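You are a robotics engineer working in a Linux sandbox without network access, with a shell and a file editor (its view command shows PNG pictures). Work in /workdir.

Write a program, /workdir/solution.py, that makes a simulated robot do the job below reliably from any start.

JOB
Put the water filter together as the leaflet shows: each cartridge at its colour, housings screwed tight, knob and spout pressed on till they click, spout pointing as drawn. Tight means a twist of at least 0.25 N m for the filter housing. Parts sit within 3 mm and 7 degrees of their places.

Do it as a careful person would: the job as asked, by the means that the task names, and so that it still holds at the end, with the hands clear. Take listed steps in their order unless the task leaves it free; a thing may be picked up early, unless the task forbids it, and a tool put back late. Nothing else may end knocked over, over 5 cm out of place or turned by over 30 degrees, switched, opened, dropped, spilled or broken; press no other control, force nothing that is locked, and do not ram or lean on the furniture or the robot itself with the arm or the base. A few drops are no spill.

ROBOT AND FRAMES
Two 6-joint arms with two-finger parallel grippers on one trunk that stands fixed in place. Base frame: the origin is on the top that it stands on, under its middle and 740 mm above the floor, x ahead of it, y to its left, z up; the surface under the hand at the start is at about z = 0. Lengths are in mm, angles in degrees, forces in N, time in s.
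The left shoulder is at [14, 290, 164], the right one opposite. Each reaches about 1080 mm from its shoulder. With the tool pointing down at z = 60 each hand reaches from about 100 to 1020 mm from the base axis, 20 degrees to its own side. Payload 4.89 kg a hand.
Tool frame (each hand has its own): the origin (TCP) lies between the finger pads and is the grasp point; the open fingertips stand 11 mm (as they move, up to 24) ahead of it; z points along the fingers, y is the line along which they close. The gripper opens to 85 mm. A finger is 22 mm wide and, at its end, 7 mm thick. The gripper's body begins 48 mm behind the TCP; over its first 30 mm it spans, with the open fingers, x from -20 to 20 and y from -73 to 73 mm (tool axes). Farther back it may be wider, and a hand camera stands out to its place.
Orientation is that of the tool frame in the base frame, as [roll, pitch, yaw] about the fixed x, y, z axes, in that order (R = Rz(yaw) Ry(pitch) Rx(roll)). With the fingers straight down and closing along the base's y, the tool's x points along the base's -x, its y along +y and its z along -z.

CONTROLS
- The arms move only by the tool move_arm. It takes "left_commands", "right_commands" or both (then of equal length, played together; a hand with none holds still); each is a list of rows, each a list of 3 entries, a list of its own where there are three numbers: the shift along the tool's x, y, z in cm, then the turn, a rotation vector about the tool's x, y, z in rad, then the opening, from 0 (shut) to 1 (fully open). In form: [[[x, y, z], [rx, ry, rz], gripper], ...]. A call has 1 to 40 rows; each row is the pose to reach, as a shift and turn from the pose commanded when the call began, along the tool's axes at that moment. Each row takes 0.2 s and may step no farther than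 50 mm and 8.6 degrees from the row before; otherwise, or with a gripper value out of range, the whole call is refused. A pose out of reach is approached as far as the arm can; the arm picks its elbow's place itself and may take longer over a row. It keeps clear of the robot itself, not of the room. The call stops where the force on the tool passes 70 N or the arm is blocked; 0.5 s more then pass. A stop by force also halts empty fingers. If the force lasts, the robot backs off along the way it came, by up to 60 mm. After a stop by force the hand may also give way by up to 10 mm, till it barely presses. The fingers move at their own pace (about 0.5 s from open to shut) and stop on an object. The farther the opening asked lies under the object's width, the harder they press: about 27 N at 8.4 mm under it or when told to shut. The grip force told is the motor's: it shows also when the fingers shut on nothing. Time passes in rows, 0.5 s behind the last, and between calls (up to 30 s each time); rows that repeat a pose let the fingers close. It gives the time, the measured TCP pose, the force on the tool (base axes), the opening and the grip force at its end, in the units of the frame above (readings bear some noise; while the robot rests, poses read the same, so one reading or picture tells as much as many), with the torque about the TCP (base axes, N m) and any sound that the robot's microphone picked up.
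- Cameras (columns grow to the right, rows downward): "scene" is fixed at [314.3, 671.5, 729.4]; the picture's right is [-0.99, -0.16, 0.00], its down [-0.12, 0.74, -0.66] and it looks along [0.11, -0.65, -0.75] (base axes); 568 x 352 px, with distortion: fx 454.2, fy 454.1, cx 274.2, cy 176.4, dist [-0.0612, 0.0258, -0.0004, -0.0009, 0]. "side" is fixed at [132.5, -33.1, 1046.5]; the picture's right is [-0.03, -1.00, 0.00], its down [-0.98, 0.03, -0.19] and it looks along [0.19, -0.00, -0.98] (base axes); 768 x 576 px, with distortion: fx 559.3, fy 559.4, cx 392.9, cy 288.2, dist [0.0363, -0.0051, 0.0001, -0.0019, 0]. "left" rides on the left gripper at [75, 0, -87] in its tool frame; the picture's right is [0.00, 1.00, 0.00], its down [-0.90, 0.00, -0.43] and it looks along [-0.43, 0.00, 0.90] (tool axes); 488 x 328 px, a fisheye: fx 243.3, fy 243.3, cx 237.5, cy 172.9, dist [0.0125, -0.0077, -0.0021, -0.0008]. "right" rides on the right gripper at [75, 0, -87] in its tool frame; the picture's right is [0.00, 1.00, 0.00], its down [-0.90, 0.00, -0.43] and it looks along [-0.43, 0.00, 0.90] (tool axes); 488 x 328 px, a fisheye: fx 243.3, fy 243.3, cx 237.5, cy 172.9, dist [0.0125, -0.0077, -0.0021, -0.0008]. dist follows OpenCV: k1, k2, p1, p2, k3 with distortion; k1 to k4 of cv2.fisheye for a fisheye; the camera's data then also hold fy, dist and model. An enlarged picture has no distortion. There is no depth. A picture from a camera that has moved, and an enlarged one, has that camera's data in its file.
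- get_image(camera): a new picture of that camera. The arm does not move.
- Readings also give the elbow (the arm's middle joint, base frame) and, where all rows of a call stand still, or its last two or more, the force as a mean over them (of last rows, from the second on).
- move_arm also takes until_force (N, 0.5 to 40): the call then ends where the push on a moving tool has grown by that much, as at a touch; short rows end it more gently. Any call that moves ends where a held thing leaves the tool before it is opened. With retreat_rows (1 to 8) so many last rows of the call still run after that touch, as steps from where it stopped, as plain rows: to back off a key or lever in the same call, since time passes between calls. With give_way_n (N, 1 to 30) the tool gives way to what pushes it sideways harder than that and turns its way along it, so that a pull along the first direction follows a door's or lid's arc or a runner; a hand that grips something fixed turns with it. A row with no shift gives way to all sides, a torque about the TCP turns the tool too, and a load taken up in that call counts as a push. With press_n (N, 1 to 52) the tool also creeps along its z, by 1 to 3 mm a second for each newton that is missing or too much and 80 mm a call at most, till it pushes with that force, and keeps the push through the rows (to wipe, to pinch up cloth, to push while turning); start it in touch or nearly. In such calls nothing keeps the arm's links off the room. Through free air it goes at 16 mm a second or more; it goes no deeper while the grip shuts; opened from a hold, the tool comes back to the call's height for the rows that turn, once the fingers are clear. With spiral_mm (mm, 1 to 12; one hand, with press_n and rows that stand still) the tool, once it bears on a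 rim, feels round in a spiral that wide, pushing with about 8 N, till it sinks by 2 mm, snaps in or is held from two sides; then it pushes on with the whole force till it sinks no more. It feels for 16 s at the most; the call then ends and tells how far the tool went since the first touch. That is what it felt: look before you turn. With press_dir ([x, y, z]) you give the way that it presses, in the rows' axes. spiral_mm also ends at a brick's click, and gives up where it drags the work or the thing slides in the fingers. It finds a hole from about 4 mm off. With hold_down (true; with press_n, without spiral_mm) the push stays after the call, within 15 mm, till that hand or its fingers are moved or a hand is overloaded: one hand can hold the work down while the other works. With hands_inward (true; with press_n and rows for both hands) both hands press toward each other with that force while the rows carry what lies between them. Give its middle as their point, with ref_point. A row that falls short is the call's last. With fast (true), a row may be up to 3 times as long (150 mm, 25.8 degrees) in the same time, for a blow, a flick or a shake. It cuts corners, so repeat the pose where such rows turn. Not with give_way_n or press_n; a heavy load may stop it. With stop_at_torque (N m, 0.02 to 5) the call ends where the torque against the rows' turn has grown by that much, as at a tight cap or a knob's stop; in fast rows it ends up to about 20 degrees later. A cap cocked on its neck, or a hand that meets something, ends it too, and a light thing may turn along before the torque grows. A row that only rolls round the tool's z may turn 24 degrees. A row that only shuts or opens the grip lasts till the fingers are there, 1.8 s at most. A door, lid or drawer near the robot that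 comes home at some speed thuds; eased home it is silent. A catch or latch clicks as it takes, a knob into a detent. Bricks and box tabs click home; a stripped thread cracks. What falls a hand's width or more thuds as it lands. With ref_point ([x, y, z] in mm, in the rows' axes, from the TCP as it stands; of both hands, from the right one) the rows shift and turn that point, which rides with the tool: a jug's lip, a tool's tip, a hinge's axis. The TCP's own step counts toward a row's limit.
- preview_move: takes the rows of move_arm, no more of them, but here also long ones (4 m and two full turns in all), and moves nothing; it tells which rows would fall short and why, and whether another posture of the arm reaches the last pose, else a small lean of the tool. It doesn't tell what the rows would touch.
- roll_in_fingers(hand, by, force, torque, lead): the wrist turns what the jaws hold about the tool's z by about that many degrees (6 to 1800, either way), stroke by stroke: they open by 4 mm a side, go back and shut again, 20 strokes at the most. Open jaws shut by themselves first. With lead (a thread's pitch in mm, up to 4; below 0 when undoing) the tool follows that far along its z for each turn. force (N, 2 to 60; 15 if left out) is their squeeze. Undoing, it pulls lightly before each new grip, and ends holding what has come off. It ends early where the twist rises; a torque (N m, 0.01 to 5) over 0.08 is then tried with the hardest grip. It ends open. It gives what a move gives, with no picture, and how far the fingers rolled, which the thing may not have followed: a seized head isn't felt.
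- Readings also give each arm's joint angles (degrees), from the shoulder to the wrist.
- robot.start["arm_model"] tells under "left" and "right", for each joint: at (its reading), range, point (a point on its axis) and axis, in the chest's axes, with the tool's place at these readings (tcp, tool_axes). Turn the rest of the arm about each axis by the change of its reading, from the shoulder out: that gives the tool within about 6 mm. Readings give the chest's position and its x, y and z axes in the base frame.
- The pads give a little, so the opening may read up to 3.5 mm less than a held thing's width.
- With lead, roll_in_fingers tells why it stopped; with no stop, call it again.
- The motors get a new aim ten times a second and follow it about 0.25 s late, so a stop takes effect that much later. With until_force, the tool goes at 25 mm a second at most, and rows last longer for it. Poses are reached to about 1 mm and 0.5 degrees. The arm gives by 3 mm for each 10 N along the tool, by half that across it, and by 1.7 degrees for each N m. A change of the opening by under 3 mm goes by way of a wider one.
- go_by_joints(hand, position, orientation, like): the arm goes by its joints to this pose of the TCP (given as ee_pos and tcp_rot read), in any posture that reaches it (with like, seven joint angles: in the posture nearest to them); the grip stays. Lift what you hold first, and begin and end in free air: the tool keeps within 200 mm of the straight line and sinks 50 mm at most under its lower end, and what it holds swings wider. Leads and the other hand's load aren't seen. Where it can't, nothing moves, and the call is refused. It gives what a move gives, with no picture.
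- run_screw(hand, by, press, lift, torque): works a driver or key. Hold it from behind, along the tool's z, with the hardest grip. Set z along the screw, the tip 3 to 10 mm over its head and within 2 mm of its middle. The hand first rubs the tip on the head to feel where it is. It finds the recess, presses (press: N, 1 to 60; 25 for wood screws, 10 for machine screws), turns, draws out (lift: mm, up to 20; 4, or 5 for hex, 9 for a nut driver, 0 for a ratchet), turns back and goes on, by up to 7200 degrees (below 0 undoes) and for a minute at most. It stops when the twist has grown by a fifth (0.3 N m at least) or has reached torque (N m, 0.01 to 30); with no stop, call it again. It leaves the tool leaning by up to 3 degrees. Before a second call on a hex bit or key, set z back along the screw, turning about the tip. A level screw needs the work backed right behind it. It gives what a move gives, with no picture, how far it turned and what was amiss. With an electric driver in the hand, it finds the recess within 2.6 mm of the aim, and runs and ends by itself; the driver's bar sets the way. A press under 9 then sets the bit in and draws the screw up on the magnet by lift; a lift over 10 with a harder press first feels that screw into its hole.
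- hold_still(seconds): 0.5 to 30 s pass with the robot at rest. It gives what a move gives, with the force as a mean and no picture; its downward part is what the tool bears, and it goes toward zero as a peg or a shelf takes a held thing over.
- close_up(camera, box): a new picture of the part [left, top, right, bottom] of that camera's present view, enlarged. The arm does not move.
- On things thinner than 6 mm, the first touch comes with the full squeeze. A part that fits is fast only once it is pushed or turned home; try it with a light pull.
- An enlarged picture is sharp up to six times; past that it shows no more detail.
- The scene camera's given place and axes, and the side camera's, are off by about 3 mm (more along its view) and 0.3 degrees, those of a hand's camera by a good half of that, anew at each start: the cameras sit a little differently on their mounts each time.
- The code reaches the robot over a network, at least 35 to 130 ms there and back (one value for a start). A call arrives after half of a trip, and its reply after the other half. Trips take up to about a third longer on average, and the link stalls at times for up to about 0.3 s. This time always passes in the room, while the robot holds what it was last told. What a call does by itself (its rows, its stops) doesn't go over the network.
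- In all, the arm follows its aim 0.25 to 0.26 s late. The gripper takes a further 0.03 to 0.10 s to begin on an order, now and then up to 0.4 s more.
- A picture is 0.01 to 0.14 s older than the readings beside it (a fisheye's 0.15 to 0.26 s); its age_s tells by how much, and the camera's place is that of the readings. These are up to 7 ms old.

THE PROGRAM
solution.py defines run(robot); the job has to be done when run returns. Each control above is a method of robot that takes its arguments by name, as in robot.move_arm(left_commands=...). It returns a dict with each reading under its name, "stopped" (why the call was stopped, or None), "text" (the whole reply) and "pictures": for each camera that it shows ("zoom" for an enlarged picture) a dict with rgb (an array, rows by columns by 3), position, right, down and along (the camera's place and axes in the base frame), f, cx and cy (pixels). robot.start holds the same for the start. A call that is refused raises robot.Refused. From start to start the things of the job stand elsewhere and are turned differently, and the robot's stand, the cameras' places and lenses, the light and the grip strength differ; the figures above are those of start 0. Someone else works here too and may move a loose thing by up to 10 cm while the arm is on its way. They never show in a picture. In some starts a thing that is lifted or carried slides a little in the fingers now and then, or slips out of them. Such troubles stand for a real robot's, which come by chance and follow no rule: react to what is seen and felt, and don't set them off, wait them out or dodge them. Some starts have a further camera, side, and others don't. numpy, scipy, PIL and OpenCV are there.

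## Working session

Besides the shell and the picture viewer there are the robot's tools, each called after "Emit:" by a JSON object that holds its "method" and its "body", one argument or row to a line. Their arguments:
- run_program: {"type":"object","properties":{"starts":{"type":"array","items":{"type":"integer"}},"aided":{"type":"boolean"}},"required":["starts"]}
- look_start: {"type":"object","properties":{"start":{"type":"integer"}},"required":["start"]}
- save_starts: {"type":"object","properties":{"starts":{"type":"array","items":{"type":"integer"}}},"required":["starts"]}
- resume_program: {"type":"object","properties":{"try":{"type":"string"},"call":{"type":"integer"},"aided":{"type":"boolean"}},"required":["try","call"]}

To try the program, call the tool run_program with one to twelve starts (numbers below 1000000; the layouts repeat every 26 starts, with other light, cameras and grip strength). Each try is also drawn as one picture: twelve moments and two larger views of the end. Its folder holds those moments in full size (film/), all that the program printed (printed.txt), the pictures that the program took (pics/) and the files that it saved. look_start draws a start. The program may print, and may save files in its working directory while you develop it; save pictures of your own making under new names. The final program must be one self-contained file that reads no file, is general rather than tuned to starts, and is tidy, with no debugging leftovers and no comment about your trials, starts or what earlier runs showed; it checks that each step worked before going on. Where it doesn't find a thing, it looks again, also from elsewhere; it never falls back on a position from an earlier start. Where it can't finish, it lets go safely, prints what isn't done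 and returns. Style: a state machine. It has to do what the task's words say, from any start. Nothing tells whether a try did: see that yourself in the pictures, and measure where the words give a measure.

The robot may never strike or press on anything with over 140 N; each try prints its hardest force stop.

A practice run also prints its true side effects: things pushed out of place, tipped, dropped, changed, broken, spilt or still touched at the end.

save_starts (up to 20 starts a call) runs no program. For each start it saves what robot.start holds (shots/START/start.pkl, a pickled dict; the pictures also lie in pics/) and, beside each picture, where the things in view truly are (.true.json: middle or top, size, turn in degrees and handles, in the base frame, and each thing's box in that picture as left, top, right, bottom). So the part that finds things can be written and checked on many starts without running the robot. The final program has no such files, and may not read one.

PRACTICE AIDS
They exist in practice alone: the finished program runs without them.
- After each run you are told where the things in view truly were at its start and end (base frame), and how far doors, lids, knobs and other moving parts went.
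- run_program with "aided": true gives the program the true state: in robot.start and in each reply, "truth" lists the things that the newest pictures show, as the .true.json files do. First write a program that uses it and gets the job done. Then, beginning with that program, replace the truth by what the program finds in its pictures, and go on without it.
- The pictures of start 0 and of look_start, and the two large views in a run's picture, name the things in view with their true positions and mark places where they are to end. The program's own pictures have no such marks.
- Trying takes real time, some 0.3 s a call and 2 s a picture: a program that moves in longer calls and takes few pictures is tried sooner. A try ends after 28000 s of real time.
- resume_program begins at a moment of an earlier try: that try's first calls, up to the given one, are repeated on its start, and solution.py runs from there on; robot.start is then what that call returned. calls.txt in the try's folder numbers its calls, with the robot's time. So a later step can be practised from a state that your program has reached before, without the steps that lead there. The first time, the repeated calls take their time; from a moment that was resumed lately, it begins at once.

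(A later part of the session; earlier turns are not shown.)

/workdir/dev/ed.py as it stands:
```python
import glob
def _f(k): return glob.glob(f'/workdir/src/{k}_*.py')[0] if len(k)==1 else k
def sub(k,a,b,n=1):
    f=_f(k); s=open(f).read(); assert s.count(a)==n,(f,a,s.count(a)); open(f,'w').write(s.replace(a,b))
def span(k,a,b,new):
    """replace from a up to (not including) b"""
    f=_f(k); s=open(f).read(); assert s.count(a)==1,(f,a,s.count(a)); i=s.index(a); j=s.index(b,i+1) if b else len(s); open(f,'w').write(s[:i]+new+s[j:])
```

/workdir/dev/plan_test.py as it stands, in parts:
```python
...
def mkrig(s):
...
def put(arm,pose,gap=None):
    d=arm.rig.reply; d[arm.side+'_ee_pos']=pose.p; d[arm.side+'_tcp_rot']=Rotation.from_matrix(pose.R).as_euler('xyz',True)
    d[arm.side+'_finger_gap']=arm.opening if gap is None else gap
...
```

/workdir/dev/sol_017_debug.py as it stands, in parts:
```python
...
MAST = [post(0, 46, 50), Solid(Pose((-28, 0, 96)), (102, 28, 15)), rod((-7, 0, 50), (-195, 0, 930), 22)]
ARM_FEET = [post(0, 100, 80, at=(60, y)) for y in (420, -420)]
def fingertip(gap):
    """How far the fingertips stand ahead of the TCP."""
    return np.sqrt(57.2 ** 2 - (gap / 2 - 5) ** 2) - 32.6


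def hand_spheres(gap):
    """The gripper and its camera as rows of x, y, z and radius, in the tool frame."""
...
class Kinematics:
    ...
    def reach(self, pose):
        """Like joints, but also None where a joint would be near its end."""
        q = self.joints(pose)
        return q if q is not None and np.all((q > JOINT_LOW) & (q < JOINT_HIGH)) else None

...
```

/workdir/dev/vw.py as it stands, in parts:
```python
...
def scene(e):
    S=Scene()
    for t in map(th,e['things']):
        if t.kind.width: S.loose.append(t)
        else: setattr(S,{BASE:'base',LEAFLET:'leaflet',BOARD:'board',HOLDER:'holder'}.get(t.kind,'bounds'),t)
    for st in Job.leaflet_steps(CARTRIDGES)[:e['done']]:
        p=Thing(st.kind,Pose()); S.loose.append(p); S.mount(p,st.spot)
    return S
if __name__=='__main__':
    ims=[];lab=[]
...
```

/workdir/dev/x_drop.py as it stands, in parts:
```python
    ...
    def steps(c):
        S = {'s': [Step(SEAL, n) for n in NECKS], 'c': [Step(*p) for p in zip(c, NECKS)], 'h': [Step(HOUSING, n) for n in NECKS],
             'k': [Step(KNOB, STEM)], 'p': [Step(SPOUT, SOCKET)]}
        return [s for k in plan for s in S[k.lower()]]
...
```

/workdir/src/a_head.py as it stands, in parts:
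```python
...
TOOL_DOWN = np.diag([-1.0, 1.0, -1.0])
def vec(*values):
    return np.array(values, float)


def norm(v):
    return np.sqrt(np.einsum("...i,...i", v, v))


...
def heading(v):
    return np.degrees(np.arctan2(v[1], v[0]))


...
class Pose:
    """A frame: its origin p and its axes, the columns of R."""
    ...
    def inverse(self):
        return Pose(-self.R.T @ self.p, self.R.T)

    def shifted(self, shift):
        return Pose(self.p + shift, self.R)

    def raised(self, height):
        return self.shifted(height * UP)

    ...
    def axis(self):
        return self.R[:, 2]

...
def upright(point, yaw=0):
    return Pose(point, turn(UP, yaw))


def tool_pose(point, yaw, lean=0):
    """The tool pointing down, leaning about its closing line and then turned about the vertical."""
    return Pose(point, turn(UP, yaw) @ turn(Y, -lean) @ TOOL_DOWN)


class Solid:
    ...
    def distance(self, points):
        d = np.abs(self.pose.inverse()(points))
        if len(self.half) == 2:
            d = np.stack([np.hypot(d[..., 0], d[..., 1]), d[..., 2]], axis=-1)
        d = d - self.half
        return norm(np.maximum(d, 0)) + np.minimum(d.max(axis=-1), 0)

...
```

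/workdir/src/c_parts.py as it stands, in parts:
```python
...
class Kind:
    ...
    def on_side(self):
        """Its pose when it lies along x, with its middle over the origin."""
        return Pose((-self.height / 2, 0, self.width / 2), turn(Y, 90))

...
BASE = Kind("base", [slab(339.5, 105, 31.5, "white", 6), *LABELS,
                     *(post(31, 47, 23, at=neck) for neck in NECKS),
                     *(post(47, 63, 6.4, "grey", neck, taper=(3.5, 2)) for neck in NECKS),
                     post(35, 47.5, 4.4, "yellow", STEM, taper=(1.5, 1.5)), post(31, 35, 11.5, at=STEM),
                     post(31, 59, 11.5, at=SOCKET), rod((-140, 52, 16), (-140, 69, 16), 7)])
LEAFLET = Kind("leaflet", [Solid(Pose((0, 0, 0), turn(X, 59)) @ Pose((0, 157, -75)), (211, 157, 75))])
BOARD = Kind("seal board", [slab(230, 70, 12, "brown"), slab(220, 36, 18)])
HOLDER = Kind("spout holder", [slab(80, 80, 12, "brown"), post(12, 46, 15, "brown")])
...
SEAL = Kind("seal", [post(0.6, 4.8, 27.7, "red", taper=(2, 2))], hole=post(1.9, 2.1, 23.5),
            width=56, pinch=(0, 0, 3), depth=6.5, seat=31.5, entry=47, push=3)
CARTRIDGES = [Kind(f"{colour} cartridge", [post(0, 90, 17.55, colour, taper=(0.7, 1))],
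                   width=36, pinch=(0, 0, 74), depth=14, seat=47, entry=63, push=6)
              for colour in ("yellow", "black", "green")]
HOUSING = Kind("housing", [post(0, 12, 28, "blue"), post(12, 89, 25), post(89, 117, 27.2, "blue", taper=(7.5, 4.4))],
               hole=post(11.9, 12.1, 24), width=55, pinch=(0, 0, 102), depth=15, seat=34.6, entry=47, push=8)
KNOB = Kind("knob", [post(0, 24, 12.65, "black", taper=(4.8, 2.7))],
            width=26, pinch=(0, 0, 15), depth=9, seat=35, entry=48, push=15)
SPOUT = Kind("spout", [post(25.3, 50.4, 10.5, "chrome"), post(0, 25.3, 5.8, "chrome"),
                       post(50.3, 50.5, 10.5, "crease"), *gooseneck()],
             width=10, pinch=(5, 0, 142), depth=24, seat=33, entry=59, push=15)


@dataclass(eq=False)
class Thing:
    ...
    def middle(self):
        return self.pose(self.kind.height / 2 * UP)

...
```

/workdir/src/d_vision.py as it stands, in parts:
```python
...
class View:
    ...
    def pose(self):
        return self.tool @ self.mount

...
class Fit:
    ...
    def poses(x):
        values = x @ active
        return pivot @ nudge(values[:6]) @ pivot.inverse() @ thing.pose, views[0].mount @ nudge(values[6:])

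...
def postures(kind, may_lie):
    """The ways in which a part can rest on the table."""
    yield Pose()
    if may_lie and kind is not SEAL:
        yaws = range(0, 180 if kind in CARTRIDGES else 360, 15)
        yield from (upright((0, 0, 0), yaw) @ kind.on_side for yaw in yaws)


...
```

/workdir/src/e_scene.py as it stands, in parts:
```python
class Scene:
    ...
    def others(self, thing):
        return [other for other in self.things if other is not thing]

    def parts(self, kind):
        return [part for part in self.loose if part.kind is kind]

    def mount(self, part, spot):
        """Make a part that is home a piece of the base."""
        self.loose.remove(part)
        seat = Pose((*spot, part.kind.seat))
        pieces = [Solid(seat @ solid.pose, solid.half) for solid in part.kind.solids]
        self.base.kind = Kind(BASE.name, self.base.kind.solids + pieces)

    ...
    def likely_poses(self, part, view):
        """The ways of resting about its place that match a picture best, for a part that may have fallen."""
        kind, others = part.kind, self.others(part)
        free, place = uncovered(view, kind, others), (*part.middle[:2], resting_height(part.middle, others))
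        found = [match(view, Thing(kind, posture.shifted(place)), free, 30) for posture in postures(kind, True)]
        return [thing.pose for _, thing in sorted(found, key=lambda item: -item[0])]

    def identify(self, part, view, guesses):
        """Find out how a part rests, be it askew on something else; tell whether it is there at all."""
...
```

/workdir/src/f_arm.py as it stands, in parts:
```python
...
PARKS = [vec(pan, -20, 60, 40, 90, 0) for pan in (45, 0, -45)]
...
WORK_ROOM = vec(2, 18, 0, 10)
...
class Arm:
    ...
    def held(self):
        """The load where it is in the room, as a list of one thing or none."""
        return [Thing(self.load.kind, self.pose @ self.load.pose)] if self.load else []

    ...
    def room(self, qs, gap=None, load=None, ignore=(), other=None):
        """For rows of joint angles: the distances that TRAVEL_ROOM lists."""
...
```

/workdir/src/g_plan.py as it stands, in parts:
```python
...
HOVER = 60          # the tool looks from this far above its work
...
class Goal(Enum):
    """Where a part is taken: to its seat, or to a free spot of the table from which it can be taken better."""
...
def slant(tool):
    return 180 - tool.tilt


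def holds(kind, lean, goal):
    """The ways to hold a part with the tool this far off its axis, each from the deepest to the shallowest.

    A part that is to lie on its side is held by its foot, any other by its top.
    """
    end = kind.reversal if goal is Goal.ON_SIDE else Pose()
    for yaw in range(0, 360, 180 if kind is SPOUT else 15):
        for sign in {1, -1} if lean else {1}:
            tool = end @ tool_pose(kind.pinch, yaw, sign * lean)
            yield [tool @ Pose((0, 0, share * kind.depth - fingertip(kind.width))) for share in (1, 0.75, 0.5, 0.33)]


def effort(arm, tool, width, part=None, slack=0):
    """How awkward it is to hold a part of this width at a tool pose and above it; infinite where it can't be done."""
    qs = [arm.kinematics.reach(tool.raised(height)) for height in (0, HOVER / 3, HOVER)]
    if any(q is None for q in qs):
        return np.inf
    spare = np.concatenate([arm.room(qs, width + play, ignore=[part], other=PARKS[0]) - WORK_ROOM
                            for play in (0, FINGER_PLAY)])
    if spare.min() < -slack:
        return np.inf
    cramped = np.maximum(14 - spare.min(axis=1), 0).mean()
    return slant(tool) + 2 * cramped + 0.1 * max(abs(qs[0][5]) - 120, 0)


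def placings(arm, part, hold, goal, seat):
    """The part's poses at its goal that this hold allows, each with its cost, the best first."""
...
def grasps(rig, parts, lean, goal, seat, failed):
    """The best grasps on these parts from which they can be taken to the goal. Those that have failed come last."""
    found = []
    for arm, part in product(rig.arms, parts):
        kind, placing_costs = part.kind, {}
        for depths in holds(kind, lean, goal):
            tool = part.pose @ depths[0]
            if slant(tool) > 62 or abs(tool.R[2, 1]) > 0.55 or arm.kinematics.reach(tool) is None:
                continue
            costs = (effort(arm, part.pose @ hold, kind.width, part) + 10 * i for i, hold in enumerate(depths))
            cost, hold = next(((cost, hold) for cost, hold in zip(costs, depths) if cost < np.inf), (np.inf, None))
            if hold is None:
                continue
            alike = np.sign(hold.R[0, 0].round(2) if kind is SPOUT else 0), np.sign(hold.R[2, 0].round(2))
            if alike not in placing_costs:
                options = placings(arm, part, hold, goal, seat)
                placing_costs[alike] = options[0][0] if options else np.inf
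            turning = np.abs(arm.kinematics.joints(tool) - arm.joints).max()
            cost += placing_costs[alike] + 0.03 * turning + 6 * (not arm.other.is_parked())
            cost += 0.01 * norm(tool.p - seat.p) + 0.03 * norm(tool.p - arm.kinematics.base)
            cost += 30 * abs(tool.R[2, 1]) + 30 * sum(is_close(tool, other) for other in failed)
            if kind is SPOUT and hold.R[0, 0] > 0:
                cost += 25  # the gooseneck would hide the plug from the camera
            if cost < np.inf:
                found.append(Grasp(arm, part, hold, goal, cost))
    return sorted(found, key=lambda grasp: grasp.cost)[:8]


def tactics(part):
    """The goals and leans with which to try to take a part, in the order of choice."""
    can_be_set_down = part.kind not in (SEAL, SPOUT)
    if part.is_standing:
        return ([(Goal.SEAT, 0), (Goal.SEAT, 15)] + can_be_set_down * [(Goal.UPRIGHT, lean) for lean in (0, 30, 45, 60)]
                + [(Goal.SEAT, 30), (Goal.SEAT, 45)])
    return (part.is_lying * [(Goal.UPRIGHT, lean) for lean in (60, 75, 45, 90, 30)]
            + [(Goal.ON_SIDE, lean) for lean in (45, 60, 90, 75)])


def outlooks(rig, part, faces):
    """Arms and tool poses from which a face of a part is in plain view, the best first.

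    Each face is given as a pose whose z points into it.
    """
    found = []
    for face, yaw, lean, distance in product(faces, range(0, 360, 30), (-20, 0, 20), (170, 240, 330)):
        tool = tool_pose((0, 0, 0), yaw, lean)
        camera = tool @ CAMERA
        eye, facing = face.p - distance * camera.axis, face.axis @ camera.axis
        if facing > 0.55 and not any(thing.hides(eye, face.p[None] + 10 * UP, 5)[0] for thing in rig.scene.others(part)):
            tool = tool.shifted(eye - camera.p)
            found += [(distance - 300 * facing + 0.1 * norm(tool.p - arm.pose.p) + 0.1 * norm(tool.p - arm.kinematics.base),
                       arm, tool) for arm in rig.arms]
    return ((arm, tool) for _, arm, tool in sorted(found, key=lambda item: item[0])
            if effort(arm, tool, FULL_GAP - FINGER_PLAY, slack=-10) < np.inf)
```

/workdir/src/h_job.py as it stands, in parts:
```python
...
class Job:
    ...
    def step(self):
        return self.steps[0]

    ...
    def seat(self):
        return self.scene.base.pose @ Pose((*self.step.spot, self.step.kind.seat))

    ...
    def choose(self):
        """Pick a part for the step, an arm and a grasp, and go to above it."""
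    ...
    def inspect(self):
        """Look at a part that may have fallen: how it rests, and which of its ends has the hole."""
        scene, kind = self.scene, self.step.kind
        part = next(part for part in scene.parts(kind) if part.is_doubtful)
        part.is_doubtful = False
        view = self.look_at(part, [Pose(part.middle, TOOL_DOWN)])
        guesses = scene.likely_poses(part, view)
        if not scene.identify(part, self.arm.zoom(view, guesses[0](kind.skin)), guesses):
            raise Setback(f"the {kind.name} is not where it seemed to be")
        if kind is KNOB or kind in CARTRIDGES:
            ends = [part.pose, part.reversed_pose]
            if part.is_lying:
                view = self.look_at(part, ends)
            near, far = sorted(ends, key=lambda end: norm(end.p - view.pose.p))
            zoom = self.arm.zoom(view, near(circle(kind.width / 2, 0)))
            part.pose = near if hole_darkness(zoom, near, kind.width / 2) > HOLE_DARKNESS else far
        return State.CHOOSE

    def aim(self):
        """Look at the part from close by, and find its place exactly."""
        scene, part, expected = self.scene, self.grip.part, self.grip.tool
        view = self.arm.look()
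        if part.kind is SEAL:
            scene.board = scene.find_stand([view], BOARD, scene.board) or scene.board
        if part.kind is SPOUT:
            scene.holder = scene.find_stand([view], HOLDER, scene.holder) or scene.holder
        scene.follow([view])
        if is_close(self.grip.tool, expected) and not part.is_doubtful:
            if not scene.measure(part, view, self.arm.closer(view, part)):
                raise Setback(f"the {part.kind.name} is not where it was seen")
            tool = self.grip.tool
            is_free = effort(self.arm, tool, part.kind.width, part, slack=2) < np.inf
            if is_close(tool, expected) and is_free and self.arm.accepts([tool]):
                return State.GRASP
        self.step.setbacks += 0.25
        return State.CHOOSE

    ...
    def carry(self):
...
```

```bash
cd /workdir/dev && python3 - <<'EOF'
from ed import *
sub('c','''             width=10, pinch=(5, 0, 142), depth=24, seat=33, entry=59, push=15)
''','''             width=10, pinch=(5, 0, 142), depth=24, seat=33, entry=59, push=15)
LYING_SPOUT_PINCH, LYING_SPOUT_DEPTH = (0, 0, 70), 7
''')
sub('d','''        yield from (upright((0, 0, 0), yaw) @ kind.on_side for yaw in yaws)
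''','''        sides = [kind.on_side.raised(3) @ upright((0, 0, 0), roll) for roll in (90, -90)] if kind is SPOUT else [kind.on_side]
        yield from (upright((0, 0, 0), yaw) @ side for side, yaw in product(sides, yaws))
''')
span('g','''def holds(kind''','''def effort''','''def holds(part, lean, goal):
    """The ways to hold a part with the tool this far off its axis, each from the deepest to the shallowest.

    A part that is to lie on its side is held by its foot, any other by its top.
    """
    kind = part.kind
    end = kind.reversal if goal is Goal.ON_SIDE else Pose()
    pinch, depth, yaws = kind.pinch, kind.depth, range(0, 360, 180 if kind is SPOUT else 15)
    if kind is SPOUT and part.is_lying:
        pinch, depth, yaws = LYING_SPOUT_PINCH, LYING_SPOUT_DEPTH, (90, 270)
    for yaw, sign in product(yaws, {1, -1} if lean else {1}):
        tool = end @ tool_pose(pinch, yaw, sign * lean)
        yield [tool @ Pose((0, 0, share * depth - fingertip(kind.width))) for share in (1, 0.75, 0.5, 0.33)]


''')
sub('g','''holds(kind, lean, goal):
            tool''','''holds(part, lean, goal):
            tool''')
sub('g','''            alike = np.sign(hold.R[0, 0].round(2) if kind is SPOUT else 0), np.sign(hold.R[2, 0].round(2))''',
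'''            alike = hold.R[0 if kind is SPOUT else 2:].round(2).tobytes()''')
sub('g','''            if kind is SPOUT and hold.R[0, 0] > 0:''','''            if kind is SPOUT and hold.R[0, 0] > 0.5:''')
span('g','''    can_be_set_down = ''','''def outlooks''','''    if part.kind is SPOUT:
        return [(Goal.SEAT, lean) for lean in ((60, 75, 45, 90) if part.is_lying else (0, 15, 30, 45))]
    if part.is_standing:
        by_table = [(Goal.UPRIGHT, lean) for lean in (0, 30, 45, 60)]
        return [(Goal.SEAT, 0), (Goal.SEAT, 15), *by_table, (Goal.SEAT, 30)]
    by_top = [(Goal.UPRIGHT, lean) for lean in (60, 75, 45, 90, 30) if part.is_lying]
    return by_top + [(Goal.ON_SIDE, lean) for lean in (45, 60, 90, 75)]


''')
sub('g','''hold.R[0 if kind is SPOUT else 2:].round(2).tobytes()''','''tuple(hold.R[0 if kind is SPOUT else 2:].round(2).ravel())''')
sub('h','''        guesses = scene.likely_poses(part, view)
        if not scene.identify(part, self.arm.zoom(view, guesses[0](kind.skin)), guesses):''','''        guesses = scene.likely_poses(part, view)
        zoom = self.arm.zoom(view, np.r_[guesses[0](kind.skin), part.skin])
        if not scene.identify(part, zoom, guesses + [part.pose]):''')
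sub('e','''        return [thing.pose for _, thing in sorted(found, key=lambda item: -item[0])]''','''        return [thing.pose for _, thing in sorted(found, key=lambda item: -item[0])[:25]]''')
EOF
cat > plan2.py <<'EOF'
from plan_test import *
import vw, os
def conv(t): return Thing(next(k for k in [BASE,LEAFLET,BOARD,HOLDER,SEAL,*CARTRIDGES,HOUSING,KNOB,SPOUT] if k.name==t[0]),Pose(t[1],t[2]))
def solve(J,part,verbose=True):
    S=J.scene; k=part.kind; out=[]
    for arm in J.rig.arms: put(arm,arm.kinematics.poses(PARKS)[0])
    try:
        for faces in ([Pose(part.middle,TOOL_DOWN)],[part.pose,part.reversed_pose])[:2 if part.is_lying else 1]:
            out.append('look' if next(outlooks(J.rig,part,faces),None) else 'NOLOOK')
        for n in range(4):
            J.choose(); g=J.grip; arm=g.arm; S.loose.remove(g.part); arm.load=Thing(k,g.hold.inverse()); put(arm,g.tool.raised(48),k.width); arm.opening=k.width
            J.carry(); out.append('%s %s %.0f>%.0f'%(arm.side[0].upper(),g.goal.name,slant(g.tool),slant(arm.pose)))
            if g.goal is Goal.SEAT: return True,out
            S.loose.append(Thing(k,arm.held[0].pose.raised(-HOVER))); arm.load=None; put(arm,arm.pose,k.width+18)
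    except Setback as e: out.append('FAIL '+str(e))
    return False,out
def fresh(s,k):
    J=mkrig(s); J.rig.n=0
    for arm in J.rig.arms: arm.aim=arm.pose
    while J.step.kind is not k:
        p=J.scene.parts(J.step.kind)[0]; J.scene.mount(p,J.steps.pop(0).spot)
    return J
if __name__=='__main__':
    rng=np.random.default_rng(int(sys.argv[1])); ok=n=0
    for trial in range(int(sys.argv[2])):
        s=rng.integers(26); k=[*CARTRIDGES,HOUSING,HOUSING,HOUSING,KNOB,SPOUT][rng.integers(8)]; J=fresh(s,k); S=J.scene
        P=S.parts(k); part=P[rng.integers(len(P))]; home=part.pose.p*(1,1,0)
        # other housings stay as obstacles only
        if k is HOUSING:
            for q in P:
                if q is not part: q.kind=Kind('x',HOUSING.solids)
        L=list(postures(k,True))[1:]
        while True:
            part.pose=(upright((0,0,0),180*rng.integers(2))@L[rng.integers(len(L))]).shifted(home+np.r_[rng.normal(0,55,2),0])
            if min([t.distance(part.skin).min() for t in S.others(part)]+[m.distance(part.skin).min() for m in MAST+ARM_FEET])>0: break
        t0=time.time(); good,out=solve(J,part); ok+=good; n+=1
        if not good or len(sys.argv)>3: print(s,k.name,part.middle.round(),'hd %.0f'%heading(part.pose.axis),'clear %.0f'%min([t.distance(part.skin).min() for t in S.others(part)]+[m.distance(part.skin).min() for m in MAST+ARM_FEET]),'%.0fs'%(time.time()-t0),out,flush=True)
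    print(ok,'of',n)
EOF
cd ..; export OMP_NUM_THREADS=1; (timeout 500 python3 dev/plan2.py 1 10 v > /tmp/p1.txt 2>&1 &  timeout 500 python3 dev/plan2.py 2 40 > /tmp/p2.txt 2>&1; wait); cat /tmp/p1.txt /tmp/p2.txt | cut -c1-200
```

```text
12 housing [ 268. -170.   28.] hd -60 clear 24 4s ['look', 'look', 'R UPRIGHT 33>60', 'R SEAT 0>0']
11 housing [ 363. -307.   28.] hd 0 clear 118 4s ['look', 'look', 'R UPRIGHT 30>60', 'R SEAT 0>0']
21 green cartridge [342. 344.  18.] hd 135 clear 43 5s ['look', 'look', 'R UPRIGHT 30>60', 'L SEAT 0>0']
25 black cartridge [390. 250.  18.] hd 90 clear 15 6s ['look', 'look', 'FAIL no hand can reach the black cartridge']
8 spout [ 682. -238.    8.] hd 0 clear 16 0s ['look', 'look', 'FAIL no hand can reach the spout']
11 knob [292. -19.  13.] hd -150 clear 8 6s ['look', 'look', 'L UPRIGHT 33>60', 'L SEAT 0>0']
18 housing [ 317. -178.   28.] hd 15 clear 25 4s ['look', 'look', 'R UPRIGHT 30>60', 'R SEAT 0>0']
13 yellow cartridge [502. 378.  18.] hd 90 clear 24 2s ['look', 'look', 'L UPRIGHT 30>60', 'L SEAT 0>0']
21 knob [ 50. 107.  13.] hd -165 clear 51 4s ['look', 'look', 'L UPRIGHT 33>60', 'L SEAT 0>0']
20 black cartridge [435. 446.  18.] hd -75 clear 48 3s ['look', 'look', 'L UPRIGHT 30>60', 'L SEAT 0>0']
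8 of 10
24 spout [ 427. -183.    8.] hd -30 clear 18 1s ['look', 'look', 'FAIL no hand can reach the spout']
2 housing [ 360. -187.   28.] hd -150 clear 6 109s ['look', 'look', 'R ON_SIDE 45>45', 'FAIL there is no way to take the housing along']
9 spout [ 381. -173.    8.] hd 75 clear 1 1s ['look', 'look', 'FAIL no hand can reach the spout']
21 spout [ 440. -294.    8.] hd 165 clear 61 1s ['look', 'look', 'FAIL no hand can reach the spout']
36 of 40
```

```bash
cd /workdir; export OMP_NUM_THREADS=1; cat > dev/t4.py <<'EOF'
from plan2 import *
for s in (21,8,24):
    J=fresh(s,SPOUT); S=J.scene; part=S.parts(SPOUT)[0]; S.loose.remove(part)
    for lean in (45,60,75,90):
        part.pose=list(postures(SPOUT,True))[1]; o=[]
        for d in holds(part,lean,Goal.SEAT):
            tool=J.seat@d[1]
            for arm in J.rig.arms:
                q=arm.kinematics.reach(tool)
                if q is not None: o.append('%s%s%s %s'%(arm.side[0],'front' if tool.axis[0]>0 else 'rear','^' if tool.R[2,0]>0 else 'v',(arm.room([q],28,other=PARKS[0])[0]-WORK_ROOM).round().astype(int).tolist()))
        print(s,lean,' '.join(x for x in o if x[0]=='r'))
part.pose=part.pose.shifted(vec(300,-200,0))
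for lean in (45,60,75,90):
  for d in holds(part,lean,Goal.SEAT):
    if slant(part.pose@d[0])<62: print(lean,[round(float((((part.pose@h)(hand_spheres(10)[:,:3]))[:,2]-hand_spheres(10)[:,3]).min()),1) for h in d],end='; ')
EOF
python3 dev/t4.py
```

```text
21 45 rfrontv [1, 124, 96, 318] rrear^ [32, 264, 195, 291] rrearv [27, 264, 195, 291] rfront^ [1, 124, 123, 318]
21 60 rfrontv [7, 121, 68, 269] rrear^ [-19, 261, 193, 296] rrearv [-19, 265, 193, 296] rfront^ [7, 121, 68, 269]
21 75 rfrontv [11, 125, 14, 207] rrear^ [-78, 243, 192, 312] rfront^ [11, 125, 14, 207]
21 90 rrear^ [-88, 216, 191, 338]
8 45 rfrontv [1, 187, 125, 281] rrear^ [32, 265, 195, 293] rrearv [32, 265, 195, 293] rfront^ [1, 187, 125, 281]
8 60 rfrontv [7, 185, 60, 237] rrear^ [-8, 258, 193, 315] rrearv [-8, 266, 193, 315] rfront^ [7, 185, 60, 237]
8 75 rfrontv [11, 162, 37, 204] rrear^ [-67, 220, 192, 351] rfront^ [11, 162, 37, 204]
8 90 rfrontv [-49, 151, 32, 219] rrear^ [-113, 188, 192, 394]
24 45 rfrontv [1, 205, 101, 267] rrear^ [32, 265, 202, 271] rrearv [31, 265, 202, 271] rfront^ [1, 205, 101, 267]
24 60 rfrontv [7, 203, 24, 223] rrear^ [-16, 266, 200, 286] rrearv [-16, 266, 200, 286] rfront^ [7, 203, 24, 223]
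24 75 rfrontv [11, 193, -14, 198] rrear^ [-67, 231, 199, 316] rfront^ [11, 193, -14, 198]
24 90 rfrontv [-49, 169, -15, 199] rrear^ [-67, 197, 194, 355]
45 [-3.6, -2.4, -1.2, -0.3]; 45 [-3.6, -2.4, -1.2, -0.3]; 60 [-2.5, -1.0, 0.5, 1.5]; 60 [-2.5, -1.0, 0.5, 1.5]; 75 [-1.0, 0.7, 2.4, 3.6]; 75 [-1.0, 0.7, 2.4, 3.6]; 90 [1.0, 2.8, 4.5, 5.7]; 90 [1.0, 2.8, 4.5, 5.7]; 
```

```bash
cd /workdir; export OMP_NUM_THREADS=1; cat > dev/t4.py <<'EOF'
from plan2 import *
J=fresh(21,SPOUT); S=J.scene; part=S.parts(SPOUT)[0]
for arm in J.rig.arms: put(arm,arm.kinematics.poses(PARKS)[0])
for L in list(postures(SPOUT,True))[1::8]:
  part.pose=L.shifted(vec(420,-294,0)); print(heading(part.pose.axis).round(),[len(grasps(J.rig,[part],lean,Goal.SEAT,J.seat,[])) for lean in (45,60,75,90)],end=' ')
  arm=J.rig.arms[1]
  for d in holds(part,75,Goal.SEAT):
    t=part.pose@d[2]; q=arm.kinematics.reach(t)
    if slant(t)<62: print(None if q is None else (arm.room([q],28,ignore=[part],other=PARKS[0])[0]-WORK_ROOM).round(),[round(c) for c,_ in placings(arm,part,d[2],Goal.SEAT,J.seat)],end=' ')
  print()
EOF
python3 dev/t4.py
```

```text
0.0 [0, 0, 0, 0] None [] [  3. 175. 180. 334.] [] 
120.0 [0, 0, 0, 0] [  3. 118. 181. 325.] [] [  3. 118. 181. 325.] [] 
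-120.0 [0, 0, 0, 0] [  3.  89. 183. 334.] [] [  3.  89. 183. 334.] [] 
0.0 [0, 1, 1, 0] [  3. 175. 180. 334.] [81] None [86] 
120.0 [0, 3, 2, 0] [  3. 118. 181. 325.] [81] [  3. 118. 181. 325.] [86] 
-120.0 [0, 4, 2, 0] [  3.  89. 183. 334.] [81] [  3.  89. 183. 334.] [86] 
```

```bash
cd /workdir/dev && python3 - <<'EOF'
from ed import *
sub('c','(0, 0, 70), 7','(0, 0, 70), 5')
EOF
cd /workdir; export OMP_NUM_THREADS=1; cat > dev/t4.py <<'EOF'
from plan2 import *
J=fresh(2,HOUSING); S=J.scene; P=S.parts(HOUSING); part=min(P,key=lambda p:norm(p.middle-vec(360,-187,0)))
print([p.pose.p for p in P], S.base.pose.p, S.holder.pose.p)
for part in P:
    if norm(part.middle[:2]-(360,-187))<160: break
for q in P:
    if q is not part: q.kind=Kind('x',HOUSING.solids)
part.pose=upright((360,-187,0),-150)@HOUSING.on_side
tr=Arm.travel
def travel(self,goal,then=()):
    t0=time.time(); q0=self.joints; r=tr(self,goal,then); q=self.kinematics.reach(goal)
    if not r or self.load: print(self.side,bool(self.load),r,'%.0fs'%(time.time()-t0),q0.round(),q.round(),goal.p.round(),self.room([q0,q],None,self.load).round().tolist())
    return r
Arm.travel=travel
print(solve(J,part))
EOF
timeout 400 python3 dev/t4.py | cut -c1-250
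```

```text
[array([ 247., -111.,    0.]), array([ 367., -249.,    0.]), array([ 375., -149.,    0.])] [405. 130.   0.] [ 527.01 -201.19    0.  ]
(False, ['look', 'look', 'FAIL no hand can reach the housing'])
```

```bash
cd /workdir && ls && wc -l src/*.py && cat dev/build.sh
```

```text
__pycache__
dev
log.txt
pics
runs
shots
solution.py
src
start0
  182 src/a_head.py
  117 src/b_kin.py
  141 src/c_parts.py
  398 src/d_vision.py
  171 src/e_scene.py
  251 src/f_arm.py
  141 src/g_plan.py
  399 src/h_job.py
 1800 total
#!/bin/bash
# usage: dev/build.sh [extra files]
cd /workdir; cat src/*.py "$@" > solution.py; python3 -m py_compile solution.py && wc -l solution.py
```

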